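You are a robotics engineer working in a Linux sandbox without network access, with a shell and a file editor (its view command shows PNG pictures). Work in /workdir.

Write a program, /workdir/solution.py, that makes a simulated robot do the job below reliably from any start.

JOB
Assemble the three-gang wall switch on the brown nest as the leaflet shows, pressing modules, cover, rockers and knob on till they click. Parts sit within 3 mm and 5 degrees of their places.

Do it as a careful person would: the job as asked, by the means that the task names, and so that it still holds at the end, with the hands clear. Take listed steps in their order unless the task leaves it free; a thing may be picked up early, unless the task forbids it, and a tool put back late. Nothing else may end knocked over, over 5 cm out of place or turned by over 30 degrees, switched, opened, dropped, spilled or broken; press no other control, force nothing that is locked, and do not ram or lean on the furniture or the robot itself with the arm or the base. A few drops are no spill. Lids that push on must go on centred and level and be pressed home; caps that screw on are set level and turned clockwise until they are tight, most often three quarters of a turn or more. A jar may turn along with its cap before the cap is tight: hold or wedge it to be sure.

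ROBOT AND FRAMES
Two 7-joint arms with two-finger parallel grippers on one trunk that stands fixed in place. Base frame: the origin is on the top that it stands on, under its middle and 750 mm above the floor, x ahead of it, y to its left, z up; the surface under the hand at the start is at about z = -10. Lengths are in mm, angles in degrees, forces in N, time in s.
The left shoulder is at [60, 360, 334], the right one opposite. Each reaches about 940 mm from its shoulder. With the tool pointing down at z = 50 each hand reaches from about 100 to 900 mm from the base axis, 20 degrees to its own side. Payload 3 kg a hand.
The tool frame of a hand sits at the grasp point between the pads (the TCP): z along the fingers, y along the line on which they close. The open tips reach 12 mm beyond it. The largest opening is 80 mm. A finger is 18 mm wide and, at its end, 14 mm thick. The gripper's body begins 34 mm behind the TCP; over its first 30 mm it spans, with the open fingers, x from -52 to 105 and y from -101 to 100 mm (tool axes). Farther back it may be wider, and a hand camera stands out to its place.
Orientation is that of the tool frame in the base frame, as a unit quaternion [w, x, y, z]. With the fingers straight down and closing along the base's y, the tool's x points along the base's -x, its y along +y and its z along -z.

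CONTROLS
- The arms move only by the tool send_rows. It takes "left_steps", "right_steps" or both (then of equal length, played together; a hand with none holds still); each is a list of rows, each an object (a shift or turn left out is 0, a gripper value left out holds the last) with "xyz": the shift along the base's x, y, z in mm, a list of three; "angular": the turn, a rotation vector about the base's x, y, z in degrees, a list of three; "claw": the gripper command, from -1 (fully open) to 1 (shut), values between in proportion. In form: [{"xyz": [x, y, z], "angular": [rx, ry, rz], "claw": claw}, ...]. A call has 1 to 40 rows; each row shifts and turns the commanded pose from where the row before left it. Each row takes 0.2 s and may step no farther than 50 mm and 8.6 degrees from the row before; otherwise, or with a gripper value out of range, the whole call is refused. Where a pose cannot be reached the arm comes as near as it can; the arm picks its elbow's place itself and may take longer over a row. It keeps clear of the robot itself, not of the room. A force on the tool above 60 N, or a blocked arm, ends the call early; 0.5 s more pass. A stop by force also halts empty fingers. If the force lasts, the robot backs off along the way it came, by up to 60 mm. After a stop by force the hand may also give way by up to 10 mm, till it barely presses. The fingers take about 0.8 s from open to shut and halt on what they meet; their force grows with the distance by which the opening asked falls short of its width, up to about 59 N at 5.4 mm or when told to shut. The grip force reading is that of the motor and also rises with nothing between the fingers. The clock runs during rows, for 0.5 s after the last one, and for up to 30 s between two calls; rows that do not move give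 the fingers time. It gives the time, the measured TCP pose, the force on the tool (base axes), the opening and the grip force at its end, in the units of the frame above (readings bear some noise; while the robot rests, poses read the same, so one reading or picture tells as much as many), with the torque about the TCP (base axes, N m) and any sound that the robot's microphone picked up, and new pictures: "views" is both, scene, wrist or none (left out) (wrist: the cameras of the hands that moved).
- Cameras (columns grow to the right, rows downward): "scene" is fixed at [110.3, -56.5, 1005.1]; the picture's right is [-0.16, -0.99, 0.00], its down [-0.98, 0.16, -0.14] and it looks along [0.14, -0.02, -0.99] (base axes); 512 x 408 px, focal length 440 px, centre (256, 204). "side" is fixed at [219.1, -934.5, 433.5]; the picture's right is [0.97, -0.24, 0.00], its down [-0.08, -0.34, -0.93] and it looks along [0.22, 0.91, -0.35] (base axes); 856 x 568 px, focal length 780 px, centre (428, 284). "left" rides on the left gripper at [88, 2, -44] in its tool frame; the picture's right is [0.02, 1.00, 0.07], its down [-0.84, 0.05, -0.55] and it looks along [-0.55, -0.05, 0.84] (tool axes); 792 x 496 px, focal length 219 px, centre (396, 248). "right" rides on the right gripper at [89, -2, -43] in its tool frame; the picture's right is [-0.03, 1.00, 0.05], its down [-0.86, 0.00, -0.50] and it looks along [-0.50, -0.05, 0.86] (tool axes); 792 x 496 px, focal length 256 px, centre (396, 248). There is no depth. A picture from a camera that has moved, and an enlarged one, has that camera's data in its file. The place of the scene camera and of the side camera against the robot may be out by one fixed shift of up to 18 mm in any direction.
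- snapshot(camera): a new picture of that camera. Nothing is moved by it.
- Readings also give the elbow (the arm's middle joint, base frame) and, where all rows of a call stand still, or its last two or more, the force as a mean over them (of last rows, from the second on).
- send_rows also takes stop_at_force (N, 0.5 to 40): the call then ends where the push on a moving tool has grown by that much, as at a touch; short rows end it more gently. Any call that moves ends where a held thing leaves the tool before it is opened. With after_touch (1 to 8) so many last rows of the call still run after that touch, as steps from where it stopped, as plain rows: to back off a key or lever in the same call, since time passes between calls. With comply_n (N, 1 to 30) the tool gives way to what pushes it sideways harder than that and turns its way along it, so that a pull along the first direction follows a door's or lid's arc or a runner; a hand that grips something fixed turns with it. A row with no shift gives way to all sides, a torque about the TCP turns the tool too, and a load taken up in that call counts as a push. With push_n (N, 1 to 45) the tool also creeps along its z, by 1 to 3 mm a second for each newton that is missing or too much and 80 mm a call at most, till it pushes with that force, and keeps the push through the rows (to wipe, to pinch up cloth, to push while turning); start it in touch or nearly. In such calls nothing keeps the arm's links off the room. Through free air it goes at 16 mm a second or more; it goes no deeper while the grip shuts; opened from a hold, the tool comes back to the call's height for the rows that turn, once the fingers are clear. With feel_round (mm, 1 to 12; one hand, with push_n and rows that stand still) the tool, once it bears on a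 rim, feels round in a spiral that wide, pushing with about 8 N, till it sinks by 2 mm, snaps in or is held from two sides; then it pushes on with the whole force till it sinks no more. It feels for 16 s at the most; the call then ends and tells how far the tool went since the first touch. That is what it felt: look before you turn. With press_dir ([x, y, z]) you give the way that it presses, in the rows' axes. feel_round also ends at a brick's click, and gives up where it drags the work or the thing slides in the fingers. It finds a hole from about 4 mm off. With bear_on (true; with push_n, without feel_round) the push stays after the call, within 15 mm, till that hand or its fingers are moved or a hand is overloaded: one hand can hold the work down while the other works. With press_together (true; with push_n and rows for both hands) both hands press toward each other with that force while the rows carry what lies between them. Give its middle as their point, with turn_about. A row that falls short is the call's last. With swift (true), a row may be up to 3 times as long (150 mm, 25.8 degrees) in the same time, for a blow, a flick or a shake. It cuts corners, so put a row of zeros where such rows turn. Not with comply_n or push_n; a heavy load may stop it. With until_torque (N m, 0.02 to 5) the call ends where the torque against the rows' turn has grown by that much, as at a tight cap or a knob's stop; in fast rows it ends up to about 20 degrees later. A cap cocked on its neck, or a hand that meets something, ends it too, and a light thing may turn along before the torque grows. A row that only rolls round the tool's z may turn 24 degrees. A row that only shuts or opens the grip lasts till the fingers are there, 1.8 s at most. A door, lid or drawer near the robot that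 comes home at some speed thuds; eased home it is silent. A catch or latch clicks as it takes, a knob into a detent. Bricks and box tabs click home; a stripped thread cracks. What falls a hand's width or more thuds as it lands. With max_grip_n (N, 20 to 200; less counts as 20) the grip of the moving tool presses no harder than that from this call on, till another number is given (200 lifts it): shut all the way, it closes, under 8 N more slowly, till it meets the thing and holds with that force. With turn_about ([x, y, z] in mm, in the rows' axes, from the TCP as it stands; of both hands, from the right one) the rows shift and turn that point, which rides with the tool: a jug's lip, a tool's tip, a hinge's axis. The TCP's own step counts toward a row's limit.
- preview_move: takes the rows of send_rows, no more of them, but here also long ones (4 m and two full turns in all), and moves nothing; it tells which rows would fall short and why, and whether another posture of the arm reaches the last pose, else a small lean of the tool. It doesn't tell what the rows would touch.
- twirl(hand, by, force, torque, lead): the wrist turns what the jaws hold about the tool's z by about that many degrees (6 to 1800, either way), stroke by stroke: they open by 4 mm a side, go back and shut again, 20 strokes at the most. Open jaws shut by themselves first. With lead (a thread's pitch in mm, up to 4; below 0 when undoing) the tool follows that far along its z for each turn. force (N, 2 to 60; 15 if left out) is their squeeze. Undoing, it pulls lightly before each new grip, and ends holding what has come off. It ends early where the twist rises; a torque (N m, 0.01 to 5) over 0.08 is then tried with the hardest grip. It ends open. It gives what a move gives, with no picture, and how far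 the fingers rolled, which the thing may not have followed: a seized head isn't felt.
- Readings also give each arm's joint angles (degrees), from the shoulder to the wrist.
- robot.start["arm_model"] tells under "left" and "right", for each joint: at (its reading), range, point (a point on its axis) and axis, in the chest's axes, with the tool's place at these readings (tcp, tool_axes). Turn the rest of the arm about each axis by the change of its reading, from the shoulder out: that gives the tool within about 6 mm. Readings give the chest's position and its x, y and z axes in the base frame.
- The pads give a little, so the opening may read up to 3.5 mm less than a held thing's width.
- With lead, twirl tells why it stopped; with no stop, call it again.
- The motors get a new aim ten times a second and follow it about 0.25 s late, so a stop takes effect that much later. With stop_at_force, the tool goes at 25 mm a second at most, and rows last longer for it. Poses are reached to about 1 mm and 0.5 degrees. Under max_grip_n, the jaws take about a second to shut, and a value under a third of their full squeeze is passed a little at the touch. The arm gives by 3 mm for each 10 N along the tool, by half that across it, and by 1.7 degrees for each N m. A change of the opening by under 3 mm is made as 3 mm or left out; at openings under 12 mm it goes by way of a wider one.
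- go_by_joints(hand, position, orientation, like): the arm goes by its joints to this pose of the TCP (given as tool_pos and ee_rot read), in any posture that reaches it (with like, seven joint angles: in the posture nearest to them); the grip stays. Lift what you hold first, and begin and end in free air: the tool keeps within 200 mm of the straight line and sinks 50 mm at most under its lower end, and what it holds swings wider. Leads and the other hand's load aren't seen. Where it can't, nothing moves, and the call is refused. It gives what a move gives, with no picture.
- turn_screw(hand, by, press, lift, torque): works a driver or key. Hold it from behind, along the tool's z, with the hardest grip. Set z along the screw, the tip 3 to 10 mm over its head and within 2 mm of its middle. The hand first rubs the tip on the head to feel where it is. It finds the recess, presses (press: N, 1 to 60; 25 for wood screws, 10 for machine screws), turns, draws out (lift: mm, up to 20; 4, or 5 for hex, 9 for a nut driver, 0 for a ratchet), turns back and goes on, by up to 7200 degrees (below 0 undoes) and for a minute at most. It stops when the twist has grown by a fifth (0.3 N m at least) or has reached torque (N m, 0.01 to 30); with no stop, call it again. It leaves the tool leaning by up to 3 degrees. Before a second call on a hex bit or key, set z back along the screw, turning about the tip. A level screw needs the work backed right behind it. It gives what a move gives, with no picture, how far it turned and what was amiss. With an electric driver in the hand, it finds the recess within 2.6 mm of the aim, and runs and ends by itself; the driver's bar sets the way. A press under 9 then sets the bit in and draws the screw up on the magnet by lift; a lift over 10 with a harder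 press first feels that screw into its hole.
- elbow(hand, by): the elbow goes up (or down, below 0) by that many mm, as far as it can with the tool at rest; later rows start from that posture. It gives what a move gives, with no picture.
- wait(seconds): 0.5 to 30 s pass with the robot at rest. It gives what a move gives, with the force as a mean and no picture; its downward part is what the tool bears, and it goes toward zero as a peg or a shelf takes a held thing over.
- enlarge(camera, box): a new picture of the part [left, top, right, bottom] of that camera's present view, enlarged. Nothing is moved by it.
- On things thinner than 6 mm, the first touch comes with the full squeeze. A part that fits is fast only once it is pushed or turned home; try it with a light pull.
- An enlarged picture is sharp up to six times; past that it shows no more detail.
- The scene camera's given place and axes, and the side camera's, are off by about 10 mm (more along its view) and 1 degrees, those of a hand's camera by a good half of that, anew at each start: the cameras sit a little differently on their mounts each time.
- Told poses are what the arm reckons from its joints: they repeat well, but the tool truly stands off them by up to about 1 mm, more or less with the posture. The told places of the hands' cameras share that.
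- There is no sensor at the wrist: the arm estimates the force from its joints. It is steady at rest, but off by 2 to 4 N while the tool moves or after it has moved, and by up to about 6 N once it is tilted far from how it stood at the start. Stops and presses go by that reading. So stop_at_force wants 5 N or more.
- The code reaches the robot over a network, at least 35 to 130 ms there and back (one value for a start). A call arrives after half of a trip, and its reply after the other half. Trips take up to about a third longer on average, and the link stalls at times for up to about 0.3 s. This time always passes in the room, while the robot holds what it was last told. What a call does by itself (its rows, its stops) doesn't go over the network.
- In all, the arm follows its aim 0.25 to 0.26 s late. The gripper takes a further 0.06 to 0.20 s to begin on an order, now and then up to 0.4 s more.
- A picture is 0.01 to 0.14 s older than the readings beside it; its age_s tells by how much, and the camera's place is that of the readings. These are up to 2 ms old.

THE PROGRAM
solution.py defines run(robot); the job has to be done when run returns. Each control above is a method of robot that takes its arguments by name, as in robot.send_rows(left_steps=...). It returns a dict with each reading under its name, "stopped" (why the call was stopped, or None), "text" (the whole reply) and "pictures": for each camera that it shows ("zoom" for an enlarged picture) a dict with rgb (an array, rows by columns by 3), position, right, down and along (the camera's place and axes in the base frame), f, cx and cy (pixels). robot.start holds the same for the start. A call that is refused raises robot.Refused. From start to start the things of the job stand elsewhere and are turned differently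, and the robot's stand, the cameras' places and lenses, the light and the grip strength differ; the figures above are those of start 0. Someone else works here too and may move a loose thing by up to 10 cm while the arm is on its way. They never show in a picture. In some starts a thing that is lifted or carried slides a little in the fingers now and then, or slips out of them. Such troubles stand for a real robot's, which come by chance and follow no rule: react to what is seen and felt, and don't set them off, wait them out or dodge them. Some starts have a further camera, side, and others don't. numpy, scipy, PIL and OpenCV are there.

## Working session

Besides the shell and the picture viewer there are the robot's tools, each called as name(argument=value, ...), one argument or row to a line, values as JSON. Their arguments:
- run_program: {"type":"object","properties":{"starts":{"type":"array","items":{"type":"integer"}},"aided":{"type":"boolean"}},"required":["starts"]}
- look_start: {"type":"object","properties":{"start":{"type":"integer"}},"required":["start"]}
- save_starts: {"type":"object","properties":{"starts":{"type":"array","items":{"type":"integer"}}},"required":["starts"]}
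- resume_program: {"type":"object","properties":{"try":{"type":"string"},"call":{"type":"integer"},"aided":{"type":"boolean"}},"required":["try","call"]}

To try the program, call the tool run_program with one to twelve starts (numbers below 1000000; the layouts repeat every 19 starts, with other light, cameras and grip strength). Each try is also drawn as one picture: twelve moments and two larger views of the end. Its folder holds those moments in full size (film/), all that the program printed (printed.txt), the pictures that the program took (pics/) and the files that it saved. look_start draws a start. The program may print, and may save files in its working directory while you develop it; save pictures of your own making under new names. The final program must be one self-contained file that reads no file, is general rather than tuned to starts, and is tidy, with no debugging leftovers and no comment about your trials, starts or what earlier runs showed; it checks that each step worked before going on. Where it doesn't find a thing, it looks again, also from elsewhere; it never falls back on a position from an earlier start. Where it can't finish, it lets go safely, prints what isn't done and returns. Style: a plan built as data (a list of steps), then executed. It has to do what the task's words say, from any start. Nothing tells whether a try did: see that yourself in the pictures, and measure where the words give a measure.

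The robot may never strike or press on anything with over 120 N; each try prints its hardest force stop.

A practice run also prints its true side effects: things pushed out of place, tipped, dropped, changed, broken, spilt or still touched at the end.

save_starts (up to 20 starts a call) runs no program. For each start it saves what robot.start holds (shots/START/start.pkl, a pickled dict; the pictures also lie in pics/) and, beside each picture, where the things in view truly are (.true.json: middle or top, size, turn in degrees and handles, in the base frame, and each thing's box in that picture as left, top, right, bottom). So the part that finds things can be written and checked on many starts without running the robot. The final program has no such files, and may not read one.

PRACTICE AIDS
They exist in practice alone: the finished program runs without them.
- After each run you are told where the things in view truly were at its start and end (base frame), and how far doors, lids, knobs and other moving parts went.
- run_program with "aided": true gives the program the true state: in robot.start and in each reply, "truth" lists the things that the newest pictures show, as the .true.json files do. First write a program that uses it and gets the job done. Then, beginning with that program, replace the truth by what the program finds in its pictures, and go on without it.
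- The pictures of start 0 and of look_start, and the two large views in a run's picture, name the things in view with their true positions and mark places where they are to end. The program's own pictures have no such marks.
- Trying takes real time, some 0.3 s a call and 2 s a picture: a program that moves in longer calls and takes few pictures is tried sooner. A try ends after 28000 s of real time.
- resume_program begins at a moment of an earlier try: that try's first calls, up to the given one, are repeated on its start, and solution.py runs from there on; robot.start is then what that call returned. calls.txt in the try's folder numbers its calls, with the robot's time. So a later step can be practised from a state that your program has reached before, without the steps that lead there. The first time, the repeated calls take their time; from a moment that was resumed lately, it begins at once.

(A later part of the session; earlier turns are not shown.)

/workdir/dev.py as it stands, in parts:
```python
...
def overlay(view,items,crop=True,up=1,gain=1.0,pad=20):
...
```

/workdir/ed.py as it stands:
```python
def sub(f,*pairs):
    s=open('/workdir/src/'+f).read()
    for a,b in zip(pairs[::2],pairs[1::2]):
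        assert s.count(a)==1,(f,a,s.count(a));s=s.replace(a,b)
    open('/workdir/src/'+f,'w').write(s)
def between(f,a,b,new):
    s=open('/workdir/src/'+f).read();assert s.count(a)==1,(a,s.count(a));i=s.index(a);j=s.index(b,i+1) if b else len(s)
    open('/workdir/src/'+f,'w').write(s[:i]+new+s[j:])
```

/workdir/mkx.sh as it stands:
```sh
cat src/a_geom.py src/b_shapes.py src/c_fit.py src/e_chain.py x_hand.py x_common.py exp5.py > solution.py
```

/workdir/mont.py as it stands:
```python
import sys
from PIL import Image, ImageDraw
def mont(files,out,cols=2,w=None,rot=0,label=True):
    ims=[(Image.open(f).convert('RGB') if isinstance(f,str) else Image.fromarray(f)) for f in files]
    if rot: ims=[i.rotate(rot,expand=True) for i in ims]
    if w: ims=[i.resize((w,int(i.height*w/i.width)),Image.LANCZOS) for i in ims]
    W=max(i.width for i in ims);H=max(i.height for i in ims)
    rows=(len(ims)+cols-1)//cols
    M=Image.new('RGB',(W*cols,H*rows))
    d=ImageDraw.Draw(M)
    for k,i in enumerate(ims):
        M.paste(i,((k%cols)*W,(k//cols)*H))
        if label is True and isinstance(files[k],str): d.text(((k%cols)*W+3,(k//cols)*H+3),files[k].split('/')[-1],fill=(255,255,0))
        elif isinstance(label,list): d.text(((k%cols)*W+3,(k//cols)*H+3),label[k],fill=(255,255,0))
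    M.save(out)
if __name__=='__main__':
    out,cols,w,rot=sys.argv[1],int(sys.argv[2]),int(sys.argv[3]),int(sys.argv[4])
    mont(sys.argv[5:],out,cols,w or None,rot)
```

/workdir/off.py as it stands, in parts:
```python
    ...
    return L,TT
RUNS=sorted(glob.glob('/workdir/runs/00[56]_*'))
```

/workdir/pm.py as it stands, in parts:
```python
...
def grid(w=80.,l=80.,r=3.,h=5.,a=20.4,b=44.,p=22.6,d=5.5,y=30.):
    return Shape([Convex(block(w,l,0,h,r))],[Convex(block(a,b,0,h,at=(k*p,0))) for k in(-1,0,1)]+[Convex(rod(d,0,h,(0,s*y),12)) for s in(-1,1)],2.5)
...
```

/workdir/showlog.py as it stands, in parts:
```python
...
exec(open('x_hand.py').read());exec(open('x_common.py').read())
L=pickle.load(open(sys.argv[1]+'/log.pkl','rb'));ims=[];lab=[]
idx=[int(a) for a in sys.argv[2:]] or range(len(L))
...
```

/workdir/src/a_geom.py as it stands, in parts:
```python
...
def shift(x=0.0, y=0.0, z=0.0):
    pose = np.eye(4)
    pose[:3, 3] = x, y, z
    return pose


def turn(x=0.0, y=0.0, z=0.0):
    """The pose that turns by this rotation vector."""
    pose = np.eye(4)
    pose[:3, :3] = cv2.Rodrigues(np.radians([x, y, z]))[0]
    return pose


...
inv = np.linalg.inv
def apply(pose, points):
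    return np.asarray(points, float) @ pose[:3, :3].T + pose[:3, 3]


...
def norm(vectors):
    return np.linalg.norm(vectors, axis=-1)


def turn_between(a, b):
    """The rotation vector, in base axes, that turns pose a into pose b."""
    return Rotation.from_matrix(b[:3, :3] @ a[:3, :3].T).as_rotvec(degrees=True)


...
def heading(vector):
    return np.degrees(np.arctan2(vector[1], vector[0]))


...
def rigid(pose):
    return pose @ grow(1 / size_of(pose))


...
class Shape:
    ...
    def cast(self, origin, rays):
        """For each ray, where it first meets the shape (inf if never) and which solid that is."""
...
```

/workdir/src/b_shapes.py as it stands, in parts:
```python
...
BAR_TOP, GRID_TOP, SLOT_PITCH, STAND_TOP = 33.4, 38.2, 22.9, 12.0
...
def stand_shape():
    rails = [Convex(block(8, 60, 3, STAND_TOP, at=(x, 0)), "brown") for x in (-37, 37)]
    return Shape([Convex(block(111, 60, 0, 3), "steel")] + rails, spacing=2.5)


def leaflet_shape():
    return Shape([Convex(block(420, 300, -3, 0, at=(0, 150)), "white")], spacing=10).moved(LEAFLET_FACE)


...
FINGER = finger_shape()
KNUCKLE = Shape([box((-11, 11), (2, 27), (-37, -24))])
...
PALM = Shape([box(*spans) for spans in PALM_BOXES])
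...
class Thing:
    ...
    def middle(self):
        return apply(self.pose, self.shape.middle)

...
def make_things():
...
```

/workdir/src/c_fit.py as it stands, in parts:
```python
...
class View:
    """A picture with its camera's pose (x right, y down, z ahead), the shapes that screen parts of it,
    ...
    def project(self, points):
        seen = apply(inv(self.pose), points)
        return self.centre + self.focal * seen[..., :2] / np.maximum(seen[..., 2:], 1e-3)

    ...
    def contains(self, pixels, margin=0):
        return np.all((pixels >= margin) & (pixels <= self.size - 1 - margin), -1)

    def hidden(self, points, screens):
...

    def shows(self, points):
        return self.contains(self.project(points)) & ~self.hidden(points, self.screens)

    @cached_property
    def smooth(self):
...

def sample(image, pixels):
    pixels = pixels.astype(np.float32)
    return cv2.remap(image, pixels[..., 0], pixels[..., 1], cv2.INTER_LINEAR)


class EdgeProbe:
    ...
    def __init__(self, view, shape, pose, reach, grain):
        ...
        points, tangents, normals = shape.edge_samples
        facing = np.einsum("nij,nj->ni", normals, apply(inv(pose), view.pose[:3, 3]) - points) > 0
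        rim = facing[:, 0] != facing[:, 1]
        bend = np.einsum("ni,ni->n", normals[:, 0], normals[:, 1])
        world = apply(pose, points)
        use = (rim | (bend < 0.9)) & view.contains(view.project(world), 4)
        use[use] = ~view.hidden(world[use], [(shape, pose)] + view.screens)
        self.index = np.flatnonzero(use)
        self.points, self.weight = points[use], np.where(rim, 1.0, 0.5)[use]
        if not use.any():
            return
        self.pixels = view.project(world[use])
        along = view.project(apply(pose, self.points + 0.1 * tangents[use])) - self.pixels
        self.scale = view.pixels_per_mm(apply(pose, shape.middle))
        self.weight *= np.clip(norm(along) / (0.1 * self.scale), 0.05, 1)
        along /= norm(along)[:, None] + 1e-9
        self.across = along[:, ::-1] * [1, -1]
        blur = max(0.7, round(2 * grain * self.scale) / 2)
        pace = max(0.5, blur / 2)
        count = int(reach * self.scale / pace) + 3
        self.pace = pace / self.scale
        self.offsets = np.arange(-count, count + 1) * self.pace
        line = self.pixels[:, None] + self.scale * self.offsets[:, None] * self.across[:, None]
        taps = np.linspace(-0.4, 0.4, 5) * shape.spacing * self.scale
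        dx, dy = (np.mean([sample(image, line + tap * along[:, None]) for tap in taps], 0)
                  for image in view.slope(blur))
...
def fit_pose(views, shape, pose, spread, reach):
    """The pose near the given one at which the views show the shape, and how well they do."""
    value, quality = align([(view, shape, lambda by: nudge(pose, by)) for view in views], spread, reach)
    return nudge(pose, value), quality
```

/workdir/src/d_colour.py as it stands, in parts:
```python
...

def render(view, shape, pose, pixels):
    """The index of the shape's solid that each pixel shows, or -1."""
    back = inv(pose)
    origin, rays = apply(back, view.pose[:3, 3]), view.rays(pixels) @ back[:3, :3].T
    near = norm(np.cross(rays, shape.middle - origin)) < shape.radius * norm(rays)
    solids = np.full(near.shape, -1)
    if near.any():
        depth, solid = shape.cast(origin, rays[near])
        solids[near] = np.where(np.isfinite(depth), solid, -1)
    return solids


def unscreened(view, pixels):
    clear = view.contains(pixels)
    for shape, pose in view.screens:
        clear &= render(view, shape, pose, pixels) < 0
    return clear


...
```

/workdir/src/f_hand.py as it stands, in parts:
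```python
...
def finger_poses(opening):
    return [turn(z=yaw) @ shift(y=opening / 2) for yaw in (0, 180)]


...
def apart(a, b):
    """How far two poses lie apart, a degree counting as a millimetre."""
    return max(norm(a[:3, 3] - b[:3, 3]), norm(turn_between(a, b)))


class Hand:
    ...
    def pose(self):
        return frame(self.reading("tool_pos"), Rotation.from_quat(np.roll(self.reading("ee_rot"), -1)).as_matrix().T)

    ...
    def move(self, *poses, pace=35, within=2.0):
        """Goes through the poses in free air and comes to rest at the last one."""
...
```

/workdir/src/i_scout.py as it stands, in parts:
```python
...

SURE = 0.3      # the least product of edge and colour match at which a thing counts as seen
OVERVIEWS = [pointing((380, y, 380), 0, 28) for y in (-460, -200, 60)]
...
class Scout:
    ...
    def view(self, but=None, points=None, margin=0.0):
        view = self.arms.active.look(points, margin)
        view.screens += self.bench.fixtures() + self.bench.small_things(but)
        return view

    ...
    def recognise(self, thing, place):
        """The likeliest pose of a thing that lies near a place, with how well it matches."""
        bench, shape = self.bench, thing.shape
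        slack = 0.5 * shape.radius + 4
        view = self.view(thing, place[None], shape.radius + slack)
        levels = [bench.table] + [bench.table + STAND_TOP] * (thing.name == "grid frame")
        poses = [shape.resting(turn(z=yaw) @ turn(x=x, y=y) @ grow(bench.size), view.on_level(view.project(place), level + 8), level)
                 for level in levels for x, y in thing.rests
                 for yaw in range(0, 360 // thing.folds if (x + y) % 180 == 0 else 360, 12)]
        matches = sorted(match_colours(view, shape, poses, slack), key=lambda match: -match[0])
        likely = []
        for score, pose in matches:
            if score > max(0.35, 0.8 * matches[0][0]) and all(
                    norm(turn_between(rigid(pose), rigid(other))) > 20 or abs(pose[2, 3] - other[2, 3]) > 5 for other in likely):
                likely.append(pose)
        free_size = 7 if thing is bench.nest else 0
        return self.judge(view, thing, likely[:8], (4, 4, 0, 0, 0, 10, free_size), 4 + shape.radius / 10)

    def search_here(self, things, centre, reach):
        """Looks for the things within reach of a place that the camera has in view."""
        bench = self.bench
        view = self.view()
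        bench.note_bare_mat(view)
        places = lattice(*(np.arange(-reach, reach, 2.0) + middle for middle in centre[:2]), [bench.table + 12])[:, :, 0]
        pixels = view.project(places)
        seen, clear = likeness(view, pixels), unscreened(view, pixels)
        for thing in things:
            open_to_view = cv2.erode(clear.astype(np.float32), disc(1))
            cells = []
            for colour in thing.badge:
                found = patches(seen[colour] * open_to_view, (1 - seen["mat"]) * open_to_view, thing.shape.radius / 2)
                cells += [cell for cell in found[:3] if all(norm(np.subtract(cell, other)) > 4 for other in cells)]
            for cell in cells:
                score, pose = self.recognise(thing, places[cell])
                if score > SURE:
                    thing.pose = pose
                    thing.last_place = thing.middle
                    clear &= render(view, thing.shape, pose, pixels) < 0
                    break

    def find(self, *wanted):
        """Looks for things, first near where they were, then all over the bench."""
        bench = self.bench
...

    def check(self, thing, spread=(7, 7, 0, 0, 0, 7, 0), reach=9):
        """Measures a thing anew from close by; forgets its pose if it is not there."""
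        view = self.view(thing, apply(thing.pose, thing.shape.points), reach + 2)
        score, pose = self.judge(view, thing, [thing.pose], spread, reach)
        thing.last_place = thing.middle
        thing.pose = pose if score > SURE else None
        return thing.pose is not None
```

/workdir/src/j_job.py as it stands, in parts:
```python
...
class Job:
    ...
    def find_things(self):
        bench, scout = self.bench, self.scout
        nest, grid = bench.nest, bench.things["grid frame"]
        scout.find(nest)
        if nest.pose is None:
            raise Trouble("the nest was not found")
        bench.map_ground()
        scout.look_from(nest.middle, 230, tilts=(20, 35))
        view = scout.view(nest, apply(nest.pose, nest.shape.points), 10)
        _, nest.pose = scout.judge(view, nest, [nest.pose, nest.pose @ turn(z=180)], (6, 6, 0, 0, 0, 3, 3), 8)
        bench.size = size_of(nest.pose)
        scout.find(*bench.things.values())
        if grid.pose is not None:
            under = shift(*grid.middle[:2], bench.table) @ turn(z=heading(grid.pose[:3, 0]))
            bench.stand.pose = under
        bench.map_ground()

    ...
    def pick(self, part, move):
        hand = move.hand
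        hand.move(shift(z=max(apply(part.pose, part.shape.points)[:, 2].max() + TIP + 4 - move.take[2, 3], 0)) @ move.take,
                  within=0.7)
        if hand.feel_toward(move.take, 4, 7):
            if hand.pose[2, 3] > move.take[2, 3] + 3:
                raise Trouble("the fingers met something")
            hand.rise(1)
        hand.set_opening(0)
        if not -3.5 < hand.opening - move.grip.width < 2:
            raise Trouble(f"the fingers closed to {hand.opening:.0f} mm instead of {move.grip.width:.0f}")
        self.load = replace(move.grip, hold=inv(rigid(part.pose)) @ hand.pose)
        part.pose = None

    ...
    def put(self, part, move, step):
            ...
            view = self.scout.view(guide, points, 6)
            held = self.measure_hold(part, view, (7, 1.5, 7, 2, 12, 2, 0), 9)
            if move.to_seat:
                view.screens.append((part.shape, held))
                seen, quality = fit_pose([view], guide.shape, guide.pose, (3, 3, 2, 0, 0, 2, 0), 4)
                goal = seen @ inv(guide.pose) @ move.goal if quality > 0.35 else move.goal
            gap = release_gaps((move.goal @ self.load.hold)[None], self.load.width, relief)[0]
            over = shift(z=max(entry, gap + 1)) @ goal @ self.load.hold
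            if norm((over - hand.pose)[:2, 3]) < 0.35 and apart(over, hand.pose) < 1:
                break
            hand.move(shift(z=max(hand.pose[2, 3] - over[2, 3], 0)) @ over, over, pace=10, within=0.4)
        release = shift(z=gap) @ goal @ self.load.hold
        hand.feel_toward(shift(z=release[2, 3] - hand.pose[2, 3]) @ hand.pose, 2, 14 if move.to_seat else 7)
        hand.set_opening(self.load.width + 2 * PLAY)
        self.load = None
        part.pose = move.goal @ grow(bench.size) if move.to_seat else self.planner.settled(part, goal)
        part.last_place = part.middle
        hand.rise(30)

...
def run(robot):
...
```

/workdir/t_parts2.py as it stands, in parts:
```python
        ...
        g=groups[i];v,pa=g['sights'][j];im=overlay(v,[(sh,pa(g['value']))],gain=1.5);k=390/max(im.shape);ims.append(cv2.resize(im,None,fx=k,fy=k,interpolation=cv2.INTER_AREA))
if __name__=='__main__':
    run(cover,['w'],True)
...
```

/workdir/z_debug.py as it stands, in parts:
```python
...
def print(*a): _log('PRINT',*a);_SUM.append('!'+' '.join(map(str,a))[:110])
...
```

```bash
cd /workdir && cat dev.py ed.py mk.sh
```

```text
import glob, pickle, sys, time
for _f in sorted(glob.glob('/workdir/src/*.py')): exec(compile(open(_f).read(),_f,'exec'))
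from mont import mont
np.set_printoptions(precision=2,suppress=True,linewidth=200)
def toolpose(read,h):
    q=read[h+'_ee_rot'];T=np.eye(4);T[:3,:3]=Rotation.from_quat(q[1:]+q[:1]).as_matrix();T[:3,3]=read[h+'_tool_pos'];return T
def campose(p):
    T=np.eye(4);T[:3,:3]=Rotation.from_matrix(np.stack([p['right'],p['down'],p['along']],1)).as_matrix();T[:3,3]=p['position'];return T
def overlay(view,items,crop=True,up=1,gain=1.0,pad=20):
    im=np.clip(view.rgb*float(gain),0,255).astype(np.uint8)
    if up!=1: im=cv2.resize(im,None,fx=up,fy=up,interpolation=cv2.INTER_CUBIC)
    P=[]
    for shape,pose in items:
        pr=EdgeProbe(view,shape,pose,1,0.12)
        if not len(pr.points): continue
        pl,su=pr.nearest(np.zeros(len(pr.points)),max(0.2,0.8/pr.scale))
        px=(pr.pixels+.5)*up-.5;P.append(px)
        for (u,v),s in zip(px,su): cv2.circle(im,(int(u*16),int(v*16)),20,(0,255,255) if s>.4 else (255,0,255),-1,cv2.LINE_AA,4)
    if crop and P:
        P=np.vstack(P);a=np.maximum(P.min(0)-pad,0).astype(int);b=(P.max(0)+pad).astype(int);im=im[a[1]:b[1],a[0]:b[0]]
    return im
def sample_ids(shape):
    """(body, i, j, share) for each edge sample"""
    out=[];pts=[]
    for k,body in enumerate(shape.solids+shape.holes):
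        for ends,pair in body.edges:
            a,b=body.points[ends];n=int(norm(b-a)/shape.spacing+0.6)
            for s in (np.arange(n)+.5)/max(n,1): out.append((k,ends[0],ends[1],s));pts.append(a+s*(b-a))
    pts=np.array(pts);real=np.ones(len(pts),bool)
    for h in shape.holes: real&=h.distance(pts)>-0.02
    return [o for o,r in zip(out,real) if r]
def pts_of(shape,ids):
    B=shape.solids+shape.holes
    return np.array([B[k].points[i]*(1-s)+B[k].points[j]*s for k,i,j,s in ids])
def fit_params(make,par,free,groups,widths=(0.8,0.5,0.35,0.25,0.2,0.15),prior=1.5):
    """groups: dict(sights=[(view,pose_at)],value,spread). joint GN over shape parameters"""
    par=dict(par);p0=dict(par)
    for width in widths:
        shape=make(**par);ids=sample_ids(shape);P0=pts_of(shape,ids)
        D=[(pts_of(make(**{**par,k:par[k]+.01}),ids)-P0) for k in free]
        n=len(free)+sum(len(g['spread']) for g in groups);H=np.zeros((n,n));b=np.zeros(n);o=len(free);Q=[]
        for i,k in enumerate(free): H[i,i]+=1/prior**2;b[i]+=(p0[k]-par[k])/prior**2
        for g in groups:
            sp=np.maximum(np.array(g['spread'],float),1e-4);m=len(sp);g['o']=o
            for view,pose_at in g['sights']:
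                T=pose_at(g['value']);pr=EdgeProbe(view,shape,T,3*width,0.12)
                if not len(pr.points): continue
                J=np.zeros((len(pr.points),n))
                for i in range(m): J[:,o+i]=100*pr.moves(pose_at(g['value']+.01*np.eye(m)[i]))
                base=pr.points
                for i in range(len(free)):
                    pr.points=base+D[i][pr.index];J[:,i]=100*pr.moves(T)
                pl,su=pr.nearest(np.zeros(len(base)),width);w=pr.weight*su/(4*width**2)
                H+=(J.T*w)@J;b+=(J.T*w)@pl;Q.append(pr.weight@su/pr.weight.sum())
            for i in range(m): H[o+i,o+i]+=1/sp[i]**2;b[o+i]-=g['value'][i]/sp[i]**2
            o+=m
        x=np.linalg.solve(H,b)
        for i,k in enumerate(free): par[k]+=x[i]
        for g in groups: g['value']=g['value']+x[g['o']:g['o']+len(g['spread'])]
    sd=np.sqrt(np.diag(np.linalg.inv(H)))
    print('Q %.2f'%np.mean(Q),', '.join(f'{k}={par[k]:.2f}'+(f'(±{sd[i]:.2f})' if sd[i]>.08 else '') for i,k in enumerate(free)))
    return par
def sub(f,*pairs):
    s=open('/workdir/src/'+f).read()
    for a,b in zip(pairs[::2],pairs[1::2]):
        assert s.count(a)==1,(f,a,s.count(a));s=s.replace(a,b)
    open('/workdir/src/'+f,'w').write(s)
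def between(f,a,b,new):
    s=open('/workdir/src/'+f).read();assert s.count(a)==1,(a,s.count(a));i=s.index(a);j=s.index(b,i+1) if b else len(s)
    open('/workdir/src/'+f,'w').write(s[:i]+new+s[j:])
cat src/*.py z_debug.py > solution.py; python3 -m pyflakes solution.py 2>/dev/null | head; python3 -c "import ast;ast.parse(open(\"solution.py\").read())"
```

```bash
cd /workdir && grep -n -E "MOVE|preview|PRINT|judge check" runs/015_start5/debug.txt | tail -28 | cut -c1-330
```

```text
270: 241   preview left hand would fall short: row 16, 17, 18, 19, 20, 21, 24, 25, 26, 27, 28, 29, 30, 31, 32, 33, 34, 35, 36, 37, 38, 39, 40 (row 16: the arm would meet the other arm; short by 190.0 mm and 14.0 degrees; another posture of the arm reaches the last pose)
271: 243 MOVE heater module left DETOUR cost -0.1 w45 take [ 295.2 -168.8   13.2] yaw-135 tilt0 put [ 295.2 -168.8   13.2] yaw-135 tilt0 26
273: 246   judge check heater module v78 0.79 fit#181 q0.82 [ 298.8 -167.1    9.8] yaw-135.1 tilt87.0 d [ 1. -1.  0.]
284: 253   preview left hand would fall short: row 6, 7, 8, 9, 10, 11, 12, 13, 14, 15, 16, 17, 18, 19, 20, 21, 22, 23, 24 (row 6: the arm would meet the other arm; short by 197.0 mm and 12.0 degrees; another posture of the arm reaches the last pose)
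285: 254   preview left hand would fall short: row 6, 7, 8, 9, 10, 11, 12, 14, 16, 17, 18, 19, 20, 21, 22, 23, 24, 25, 26, 27, 28, 29, 30, 31, 32, 33, 34, 35, 36, 37, 38, 39, 40 (row 6: the arm would meet the other arm; short by 209.0 mm and 6.0 degrees; another posture of the a
286: 255   preview left hand would fall short: row 7, 8, 9, 10, 11, 12, 13, 14, 15, 17, 20, 21, 22, 23, 24, 25, 26, 27, 28, 29, 30, 31, 32, 33, 34, 35, 36, 37, 38, 39, 40 (row 7: the arm would meet the other arm; short by 209.0 mm and 6.0 degrees; another posture of the arm reac
287: 256   preview left hand would fall short: row 6, 7, 8, 9, 10, 11, 12, 13, 16, 17, 18, 19, 20, 21, 22, 23, 24 (row 6: the arm would meet the other arm; short by 209.0 mm and 6.0 degrees; another posture of the arm reaches the last pose)
288: 258 MOVE heater module left DETOUR cost -0.1 w45 take [ 295.2 -168.8   13.2] yaw-135 tilt0 put [ 295.2 -168.8   13.2] yaw-135 tilt0 4
290: 259   judge check heater module v81 0.82 fit#184 q0.84 [ 298.1 -166.4    9.8] yaw-134.7 tilt87.0 d [ 0.3 -0.2  0. ]
319: 277   preview left hand would fall short: row 6, 7, 8, 9, 10, 11, 12, 13, 14, 16, 17, 18, 19, 20, 21, 22, 23, 24, 25, 26, 27, 28, 29, 30, 31, 32, 33, 34, 35, 36, 37, 38, 39, 40 (row 6: the arm would meet the other arm; short by 209.0 mm and 15.0 degrees; another posture of 
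320: 278   preview left hand would fall short: row 5, 6, 7, 8, 9, 10, 11, 12, 13, 14, 15, 16, 17, 18, 19, 20, 21, 22, 23, 24 (row 5: the arm would meet the other arm; short by 186.0 mm and 13.0 degrees; another posture of the arm reaches the last pose)
321: 279   preview left hand would fall short: row 6, 7, 8, 9, 10, 11, 12, 13, 14, 15, 16, 17, 18, 19, 20, 21, 22, 23, 24, 25, 26, 27 (row 6: the arm would meet the other arm; short by 184.0 mm and 13.0 degrees; another posture of the arm reaches the last pose)
322: 280   preview left hand would fall short: row 5, 6, 7, 8, 9, 10, 11, 12, 13, 14, 15, 16, 17, 18, 19, 20, 21, 22, 23 (row 5: the arm would meet the other arm; short by 186.0 mm and 13.0 degrees; another posture of the arm reaches the last pose)
323: 282 MOVE heater module left DETOUR cost -0.1 w45 take [ 295.2 -168.8   13.2] yaw-135 tilt0 put [ 295.2 -168.8   13.2] yaw-135 tilt0 4
325: 283   judge check heater module v86 0.79 fit#189 q0.82 [ 298.4 -166.3    9.8] yaw-135.1 tilt87.0 d [ 0.5 -0.2  0. ]
351: 299   preview left hand would fall short: row 6, 7, 8, 9, 10, 11, 12, 13, 14, 15, 16, 17, 18, 19, 20, 21, 22, 23, 24 (row 6: the arm would meet the other arm; short by 197.0 mm and 12.0 degrees; another posture of the arm reaches the last pose)
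352: 300   preview left hand would fall short: row 6, 7, 8, 9, 10, 11, 12, 14, 16, 17, 18, 19, 20, 21, 22, 23, 24, 25, 26, 27, 28, 29, 30, 31, 32, 33, 34, 35, 36, 37, 38, 39, 40 (row 6: the arm would meet the other arm; short by 209.0 mm and 6.0 degrees; another posture of the a
353: 301   preview left hand would fall short: row 7, 8, 9, 10, 11, 12, 13, 14, 15, 17, 20, 21, 22, 23, 24, 25, 26, 27, 28, 29, 30, 31, 32, 33, 34, 35, 36, 37, 38, 39, 40 (row 7: the arm would meet the other arm; short by 209.0 mm and 6.0 degrees; another posture of the arm reac
354: 302   preview left hand would fall short: row 6, 7, 8, 9, 10, 11, 12, 13, 16, 17, 18, 19, 20, 21, 22, 23, 24, 25, 26, 27, 28, 29, 30, 31, 32, 33, 34, 35, 36, 37, 38, 39, 40 (row 6: the arm would meet the other arm; short by 209.0 mm and 6.0 degrees; another posture of the a
355: 303 MOVE heater module left DETOUR cost -0.1 w45 take [ 295.2 -168.8   13.2] yaw-135 tilt0 put [ 295.2 -168.8   13.2] yaw-135 tilt0 4
357: 304   judge check heater module v91 0.77 fit#194 q0.80 [ 298.1 -166.6    9.8] yaw-135.1 tilt87.0 d [ 0.2 -0.4  0. ]
384: 323   preview left hand would fall short: row 6, 7, 8, 9, 10, 11, 12, 13, 14, 16, 17, 18, 19, 20, 21, 22, 23, 24, 25, 26, 27, 28, 29, 30, 31, 32, 33, 34, 35, 36, 37, 38, 39, 40 (row 6: the arm would meet the other arm; short by 208.0 mm and 15.0 degrees; another posture of 
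385: 323   preview left hand would fall short: row 5, 6, 7, 8, 9, 10, 11, 12, 13, 14, 15, 16, 17, 18, 19, 20, 21, 22, 23, 24 (row 5: the arm would meet the other arm; short by 183.0 mm and 12.0 degrees; another posture of the arm reaches the last pose)
386: 324   preview left hand would fall short: row 6, 7, 8, 9, 10, 11, 12, 13, 14, 15, 16, 17, 18, 19, 20, 21, 22, 23, 24, 25, 26, 27 (row 6: the arm would meet the other arm; short by 183.0 mm and 12.0 degrees; another posture of the arm reaches the last pose)
387: 325   preview left hand would fall short: row 5, 6, 7, 8, 9, 10, 11, 12, 13, 14, 15, 16, 17, 18, 19, 20, 21, 22, 23 (row 5: the arm would meet the other arm; short by 183.0 mm and 12.0 degrees; another posture of the arm reaches the last pose)
388: 327 MOVE heater module left DETOUR cost -0.1 w45 take [ 295.2 -168.8   13.2] yaw-135 tilt0 put [ 295.2 -168.8   13.2] yaw-135 tilt0 4
390: 328   judge check heater module v96 0.75 fit#199 q0.77 [ 298.2 -166.2    9.8] yaw-135.2 tilt87.0 d [ 0.4 -0.1  0. ]
406: 337 PRINT Not done: the heater module could not be fitted
```

```bash
cd /workdir && cat > lv.py <<'EOF'
"""viewer: python3 lv.py RUN f12 v30 ...  -> v/l.png"""
from dev import *
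def load(run):
    d=glob.glob('/workdir/runs/'+run+'*')[0] if not run.startswith('/') else run
    L=pickle.load(open(d+'/log.pkl','rb'));L['dir']=d;return L
TH=make_things()
def shape_of(n):
    if n in TH: return TH[n].shape
    if n=='stand': return stand_shape()
    if n=='leaflet': return leaflet_shape()
    return globals()[n]
def getview(L,i,screens=None):
    v=L['views'][i];V=View(cv2.imdecode(v['jpg'],1),v['pose'],v['focal'],v['centre'],[],v['cast'],v['mat'])
    V.screens=[(shape_of(n),p) for n,p in screens] if screens else [(s,v['tool']@p) for p in finger_poses(v['width']) for s in(FINGER,KNUCKLE)]+[(PALM,v['tool'])]
    V.tool=v['tool'];V.width=v['width'];return V
def getfit(L,k):
    f=L['fits'][k];return getview(L,f['view'],f['screens']),shape_of(f['name']),f
def label(im,t):
    im=np.ascontiguousarray(im);cv2.putText(im,t,(4,16),0,.55,(0,0,0),3);cv2.putText(im,t,(4,16),0,.55,(255,255,0),1);return im
def sheet(ims,out='v/l.png',cols=None,w=None):
    cols=cols or (1 if len(ims)==1 else 2 if len(ims)<=4 else 3 if len(ims)<=9 else 4);w=w or min(792,1400//cols);h=int(w*496/792)
    S=np.zeros((h*-(-len(ims)//cols),w*cols,3),np.uint8)
    for i,(im,t) in enumerate(ims):
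        s=min(w/im.shape[1],h/im.shape[0]);im=label(cv2.resize(im,None,fx=s,fy=s,interpolation=cv2.INTER_AREA)[:h,:w],t)
        S[i//cols*h:i//cols*h+im.shape[0],i%cols*w:i%cols*w+im.shape[1]]=im
    cv2.imwrite('/workdir/'+out,S[...,::-1])
if __name__=='__main__':
    ims=[]
    for a in sys.argv[1:]:
        if a[0] not in 'fvs': L=load(a);continue
        k=int(a[1:])
        if a[0]=='v': ims.append((getview(L,k).rgb,a))
        else:
            V,sh,f=getfit(L,k);ims.append((overlay(V,[(sh,f['pose' if a[0]=='f' else 'start'])],crop=False),'%s %s q%.2f'%(a,f['name'],f['q'])))
    sheet(ims)
EOF
python3 lv.py 015 f62 f87 f109 f110 f111 f112 f125 f126 f73 && echo ok
```

```text
ok
```

View /workdir/v/l.png

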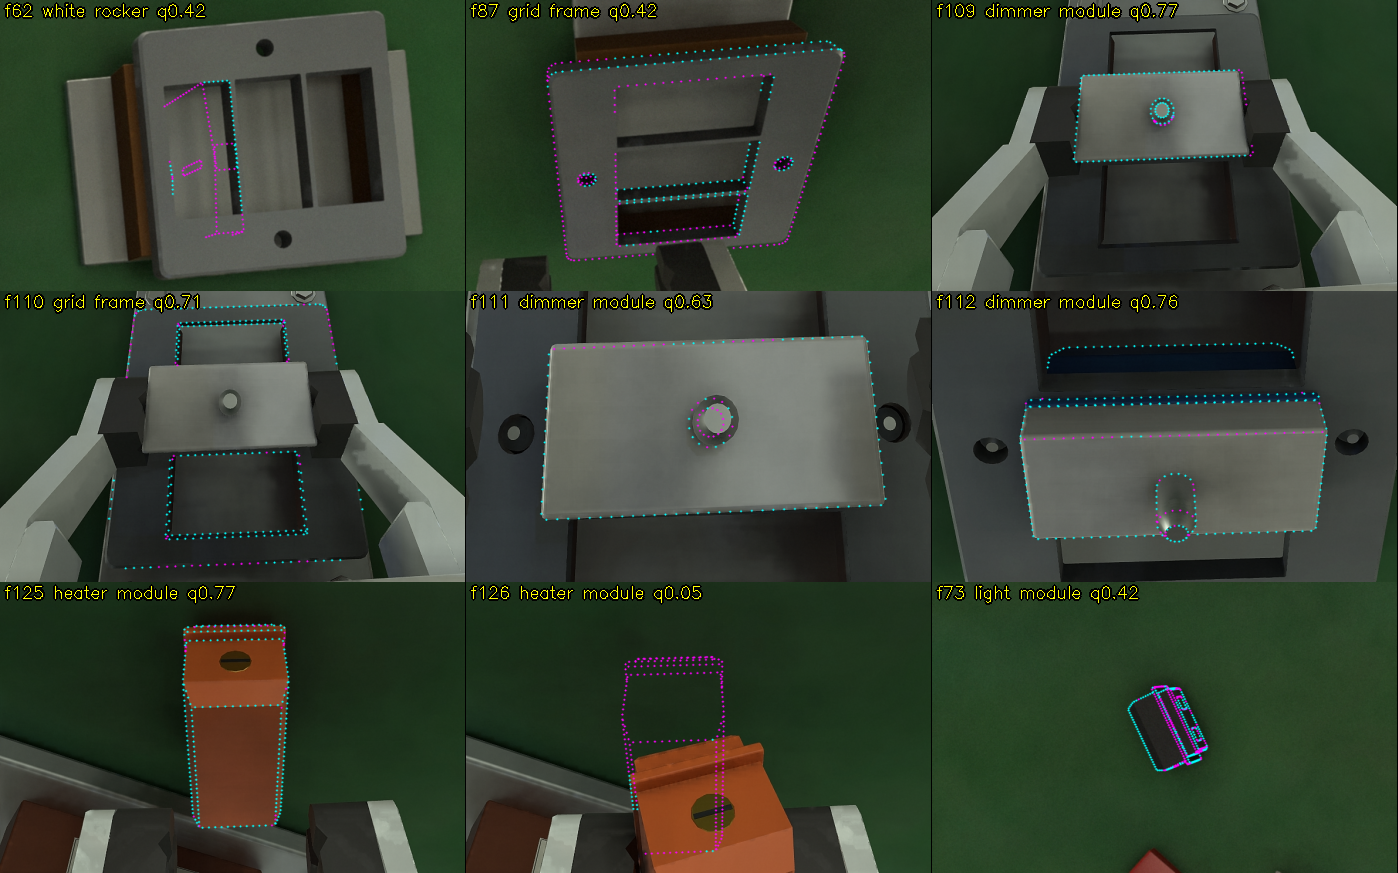

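View /workdir/runs/015_start5/film.png

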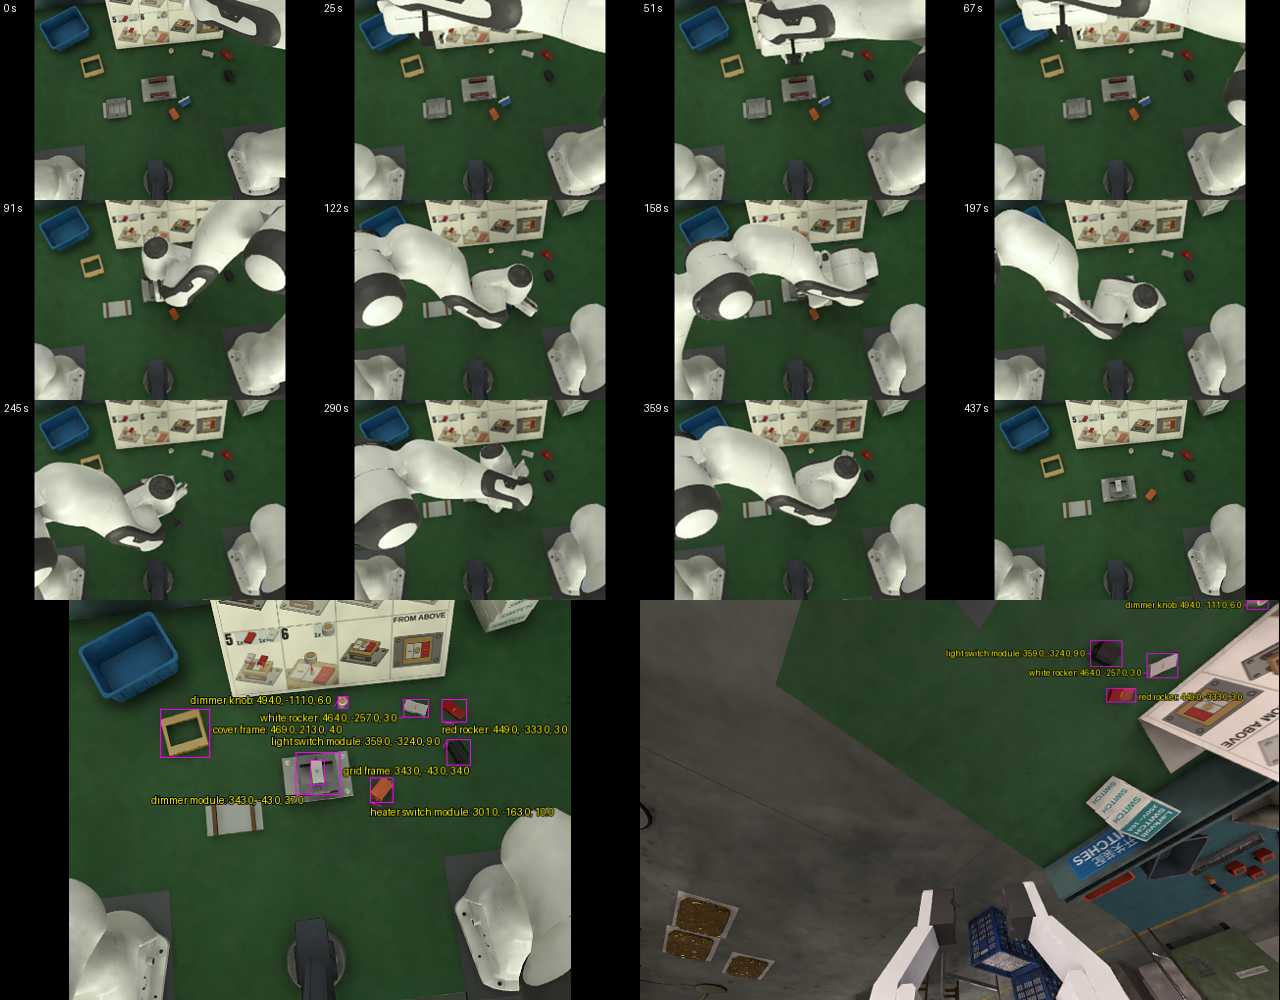

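```bash
cd /workdir && cat > t1.py <<'EOF'
from lv import *
L=load('015')
V,sh,f=getfit(L,87)
ims=[]
for sp in [(7,7,0,0,0,7,0),(7,7,3,0,0,7,0),(7,7,3,3,3,7,0)]:
    p,q=fit_pose([V],sh,f['start'],sp,9);print(p[:3,3],q,turn_between(rigid(f['start']),rigid(p)));ims.append((overlay(V,[(sh,p)],crop=False),'%.2f'%q))
V,sh,f=getfit(L,88);ims.append((overlay(V,[(sh,f['pose'])],crop=False),'88'))
sheet(ims)
EOF
python3 t1.py
```

```text
[282.73 127.06  11.06] 0.4153227836935081 [ 0.   0.  -0.1]
[282.42 127.5   10.33] 0.6574509580399275 [0. 0. 0.]
[282.44 127.37  10.5 ] 0.6872379074704583 [-0.21 -0.38 -0.02]
```

View /workdir/v/l.png

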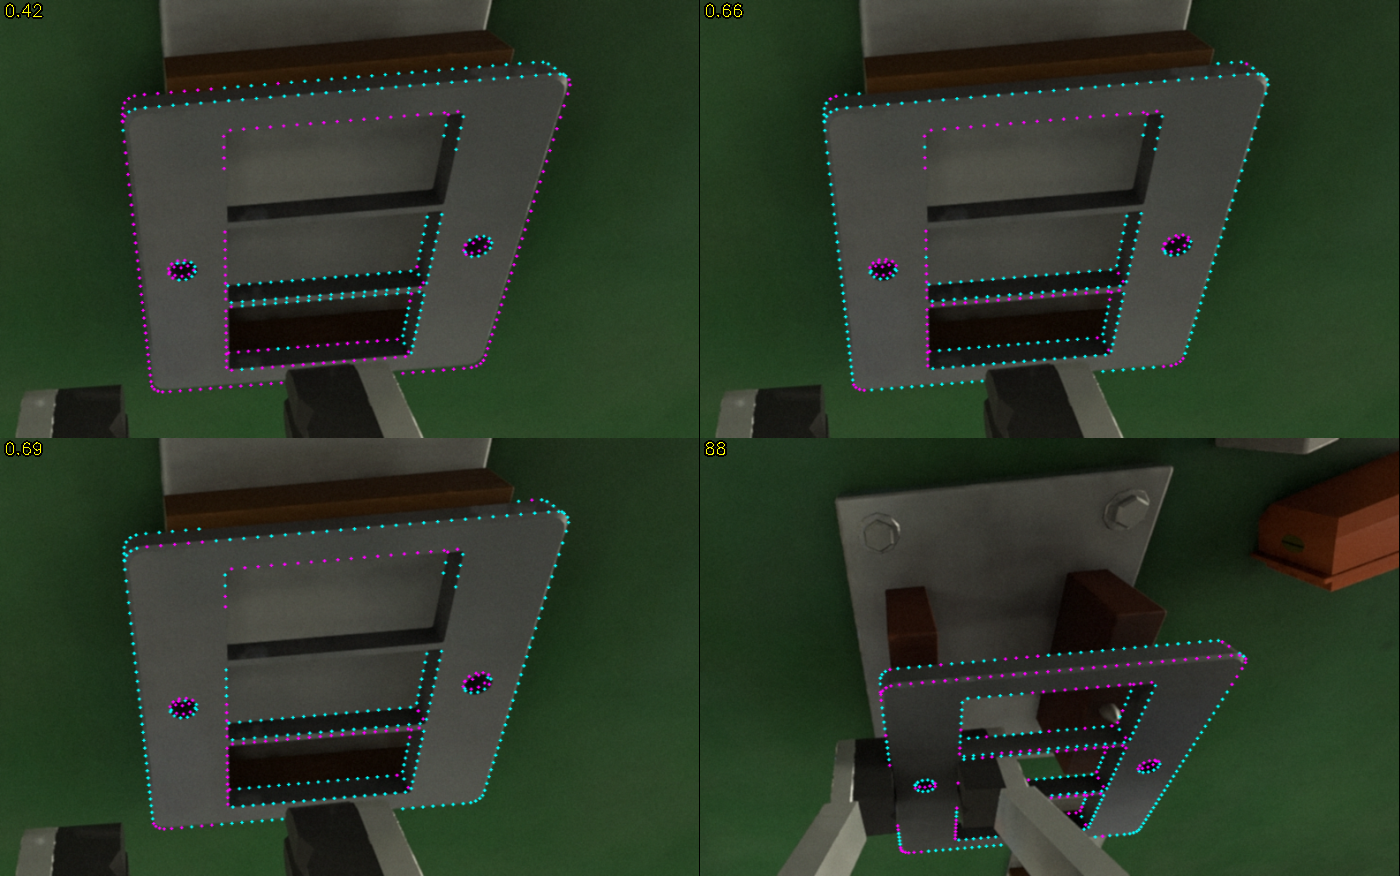

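```bash
cd /workdir && cat > e1.py <<'EOF'
from ed import *
sub('c_fit.py',
'''        self.points, self.weight = points[use], np.where(rim, 1.0, 0.5)[use]
        if not use.any():''','''        self.points = points[use]
        if not use.any():''',
'''        self.weight *= np.clip(norm(along) / (0.1 * self.scale), 0.05, 1)
        along /= norm(along)[:, None] + 1e-9
        self.across = along[:, ::-1] * [1, -1]
''','''        self.weight = np.clip(norm(along) / (0.1 * self.scale), 0.05, 1)
        along /= norm(along)[:, None] + 1e-9
        self.across = along[:, ::-1] * [1, -1]
        sides = [render(view, shape, pose, self.pixels + side * self.scale * self.across) for side in (-0.2, 0.2)]
        self.weight *= np.where(np.minimum(*sides) < 0, 1.0, 0.4)
''',
'''def sample(image, pixels):''','''def render(view, shape, pose, pixels):
    """The index of the shape's solid that each pixel shows, or -1."""
    back = inv(pose)
    origin, rays = apply(back, view.pose[:3, 3]), view.rays(pixels) @ back[:3, :3].T
    near = norm(np.cross(rays, shape.middle - origin)) < shape.radius * norm(rays)
    solids = np.full(near.shape, -1)
    if near.any():
        depth, solid = shape.cast(origin, rays[near])
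        solids[near] = np.where(np.isfinite(depth), solid, -1)
    return solids


def sample(image, pixels):''',
'''    def shows(self, points):
        return self.contains(self.project(points)) & ~self.hidden(points, self.screens)

''','')
between('d_colour.py','def render(','def unscreened','')
sub('i_scout.py','[bench.table + STAND_TOP] *','[bench.table + STAND_TOP * bench.size] *','SURE = 0.3 ','SURE = 0.36',
'spread=(7, 7, 0, 0, 0, 7, 0), reach=9','spread=(7, 7, 1.2, 1, 1, 7, 0), reach=9',
'(4, 4, 0, 0, 0, 10, free_size)','(4, 4, 1, 0, 0, 10, free_size)',
'''                    clear &= render(view, thing.shape, pose, pixels) < 0
''','''                    clear &= render(view, thing.shape, pose, pixels) < 0
                    if thing.name == "grid frame":
                        bench.stand.pose = pose @ shift(z=-STAND_TOP)
                        clear &= render(view, bench.stand.shape, bench.stand.pose, pixels) < 0
''')
sub('j_job.py','''        if grid.pose is not None:
            under = shift(*grid.middle[:2], bench.table) @ turn(z=heading(grid.pose[:3, 0]))
            bench.stand.pose = under
''','','''            if norm((over - hand.pose)[:2, 3]) < 0.35 and apart(over, hand.pose) < 1:''',
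'''            if norm((over - hand.pose)[:2, 3]) < (0.45 if move.to_seat else 2) and apart(over, hand.pose) < 2:''',
'pace=10, within=0.4)','pace=10)','''                  within=0.7)''','''                  within=1.2)''')
EOF
python3 e1.py && sh mk.sh
```

```text
(no output)
```

run_program(
  starts=[2,3,7],
  aided=true,
)

```text
start 2: the program ran to its end; ended at 321 s after 296 calls; force stops 0; side effects: none; picture: runs/016_start2/film.png
truly, at the start (base frame, mm): grid frame middle [235.0, 166.0, 7.0], turned -95.0 degrees; light switch module middle [464.0, -96.0, 4.0], turned -48.0 degrees; dimmer module middle [440.0, -320.0, 4.0], turned 154.0 degrees; heater switch module middle [383.0, -50.0, 4.0], turned 165.0 degrees; cover frame middle [375.0, 156.0, -2.0], turned 9.0 degrees; white rocker middle [220.0, -210.0, -3.0], turned 159.0 degrees; red rocker middle [160.0, -57.0, -3.0], turned 92.0 degrees; dimmer knob middle [204.0, -92.0, 0.0], turned 69.0 degrees; switch leaflet middle [601.0, 22.0, 117.0], turned -87.0 degrees; boxed wall switch middle [650.0, -406.0, 88.0], turned -41.0 degrees; switch bench bin middle [533.0, 394.0, 23.0], turned -43.0 degrees; boxed wall switch middle [651.0, -405.0, 50.0], turned -44.0 degrees; boxed wall switch middle [652.0, -403.0, 12.0], turned -47.0 degrees; strip leaflet middle [932.0, 72.0, 117.0], turned 89.0 degrees; strip bench bin middle [874.0, -354.0, 23.0], turned 71.0 degrees
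truly, at the end (base frame, mm): grid frame middle [305.0, 5.0, 28.0], turned -88.0 degrees; light switch module middle [464.0, -96.0, 4.0], turned -48.0 degrees; dimmer module middle [305.0, 5.0, 32.0], turned 92.0 degrees; heater switch module middle [381.0, -107.0, 4.0], turned 135.0 degrees; cover frame middle [375.0, 156.0, -2.0], turned 9.0 degrees; white rocker middle [220.0, -210.0, -3.0], turned 159.0 degrees; red rocker middle [160.0, -57.0, -3.0], turned 92.0 degrees; dimmer knob middle [204.0, -92.0, 0.0], turned 69.0 degrees
ldh wkr table -7.1 size 0.969 !grid frame: the fingers met something; trying again !grid frame: the fingers met something; trying again !grid frame: the fingers met something; trying again !grid frame: the fingers met something; trying again !grid frame: the fingers met something; trying again !grid frame: the fingers met something; trying again grid:R dimm:R snap22 heat:R~ heat:R~ heat:R~ heat:R~ heat:R~ heat:R~ heat:R~ heat:R~ heat:R~ heat:R~ !Not done: the heater module could not be fitted | 258 s

start 3: the program ran to its end; ended at 269 s after 245 calls; force stops 0; side effects: none; picture: runs/016_start3/film.png
truly, at the start (base frame, mm): grid frame middle [285.0, 180.0, 5.0], turned -89.0 degrees; light switch module middle [385.0, -210.0, 1.0], turned -162.0 degrees; dimmer module middle [267.0, -181.0, 1.0], turned 14.0 degrees; heater switch module middle [359.0, -117.0, 1.0], turned -12.0 degrees; cover frame middle [179.0, 111.0, -4.0], turned -116.0 degrees; white rocker middle [432.0, -143.0, -5.0], turned 162.0 degrees; red rocker middle [271.0, -374.0, -5.0], turned -48.0 degrees; dimmer knob middle [165.0, -208.0, -2.0], turned 32.0 degrees; boxed wall switch middle [676.0, -408.0, 93.0],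 turned -128.0 degrees; switch leaflet middle [644.0, 2.0, 123.0], turned -86.0 degrees; boxed wall switch middle [678.0, -410.0, 52.0], turned -131.0 degrees; boxed wall switch middle [679.0, -411.0, 11.0], turned -134.0 degrees; switch bench bin middle [623.0, 368.0, 21.0], turned -79.0 degrees
truly, at the end (base frame, mm): grid frame middle [347.0, 10.0, 25.0], turned -89.0 degrees; light switch module middle [385.0, -210.0, 1.0], turned -162.0 degrees; dimmer module middle [309.0, -227.0, 1.0], turned 0.0 degrees; heater switch module middle [359.0, -117.0, 1.0], turned -12.0 degrees; cover frame middle [179.0, 111.0, -4.0], turned -116.0 degrees; white rocker middle [432.0, -143.0, -5.0], turned 162.0 degrees; red rocker middle [271.0, -374.0, -5.0], turned -48.0 degrees; dimmer knob middle [165.0, -208.0, -2.0], turned 32.0 degrees
ldh wkr table -8.9 size 0.920 !grid frame: the fingers met something; trying again grid:R dimm:L~ dimm:L~ dimm:L~ dimm:L~ dimm:L~ dimm:L~ dimm:L~ dimm:L~ dimm:L~ dimm:L~ !Not done: the dimmer module could not be fitted | 224 s

start 7: the program ran to its end; ended at 401 s after 310 calls; force stops 1, the hardest at 66 N; side effects: none; picture: runs/016_start7/film.png
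truly, at the start (base frame, mm): grid frame middle [284.0, 61.0, 13.0], turned -96.0 degrees; light switch module middle [420.0, -28.0, 9.0], turned 10.0 degrees; dimmer module middle [331.0, -298.0, 9.0], turned -157.0 degrees; heater switch module middle [220.0, -386.0, 9.0], turned -112.0 degrees; cover frame middle [416.0, 76.0, 4.0], turned -65.0 degrees; white rocker middle [238.0, -259.0, 3.0], turned -86.0 degrees; red rocker middle [296.0, -445.0, 3.0], turned 115.0 degrees; dimmer knob middle [151.0, -204.0, 5.0], turned 14.0 degrees; boxed wall switch middle [564.0, -558.0, 91.0], turned -145.0 degrees; boxed wall switch middle [565.0, -560.0, 54.0], turned -148.0 degrees; switch leaflet middle [615.0, -137.0, 140.0], turned -94.0 degrees; boxed wall switch middle [566.0, -561.0, 17.0], turned -151.0 degrees
truly, at the end (base frame, mm): grid frame middle [326.0, -115.0, 34.0], turned -96.0 degrees; light switch module middle [324.0, -136.0, 32.0], turned -96.0 degrees; dimmer module middle [326.0, -114.0, 38.0], turned 85.0 degrees; heater switch module middle [328.0, -93.0, 32.0], turned 84.0 degrees; cover frame middle [326.0, -115.0, 39.0], turned -96.0 degrees; white rocker middle [238.0, -259.0, 3.0], turned -86.0 degrees; red rocker middle [327.0, -94.0, 50.0], turned 82.0 degrees; dimmer knob middle [151.0, -204.0, 5.0], turned 14.0 degrees; boxed wall switch middle [564.0, -558.0, 91.0], turned -145.0 degrees
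ldh wkr table -1.3 size 0.960 grid:R dimm:R snap22 heat:R~ heat:R ligh:R~ ligh:L cove:L red :L !red rocker: stopped in row 1 (left hand): the force on the tool passed its limit at 66 N (the readings are fro !Not done: the red rocker could not be fitted | 340 s
```

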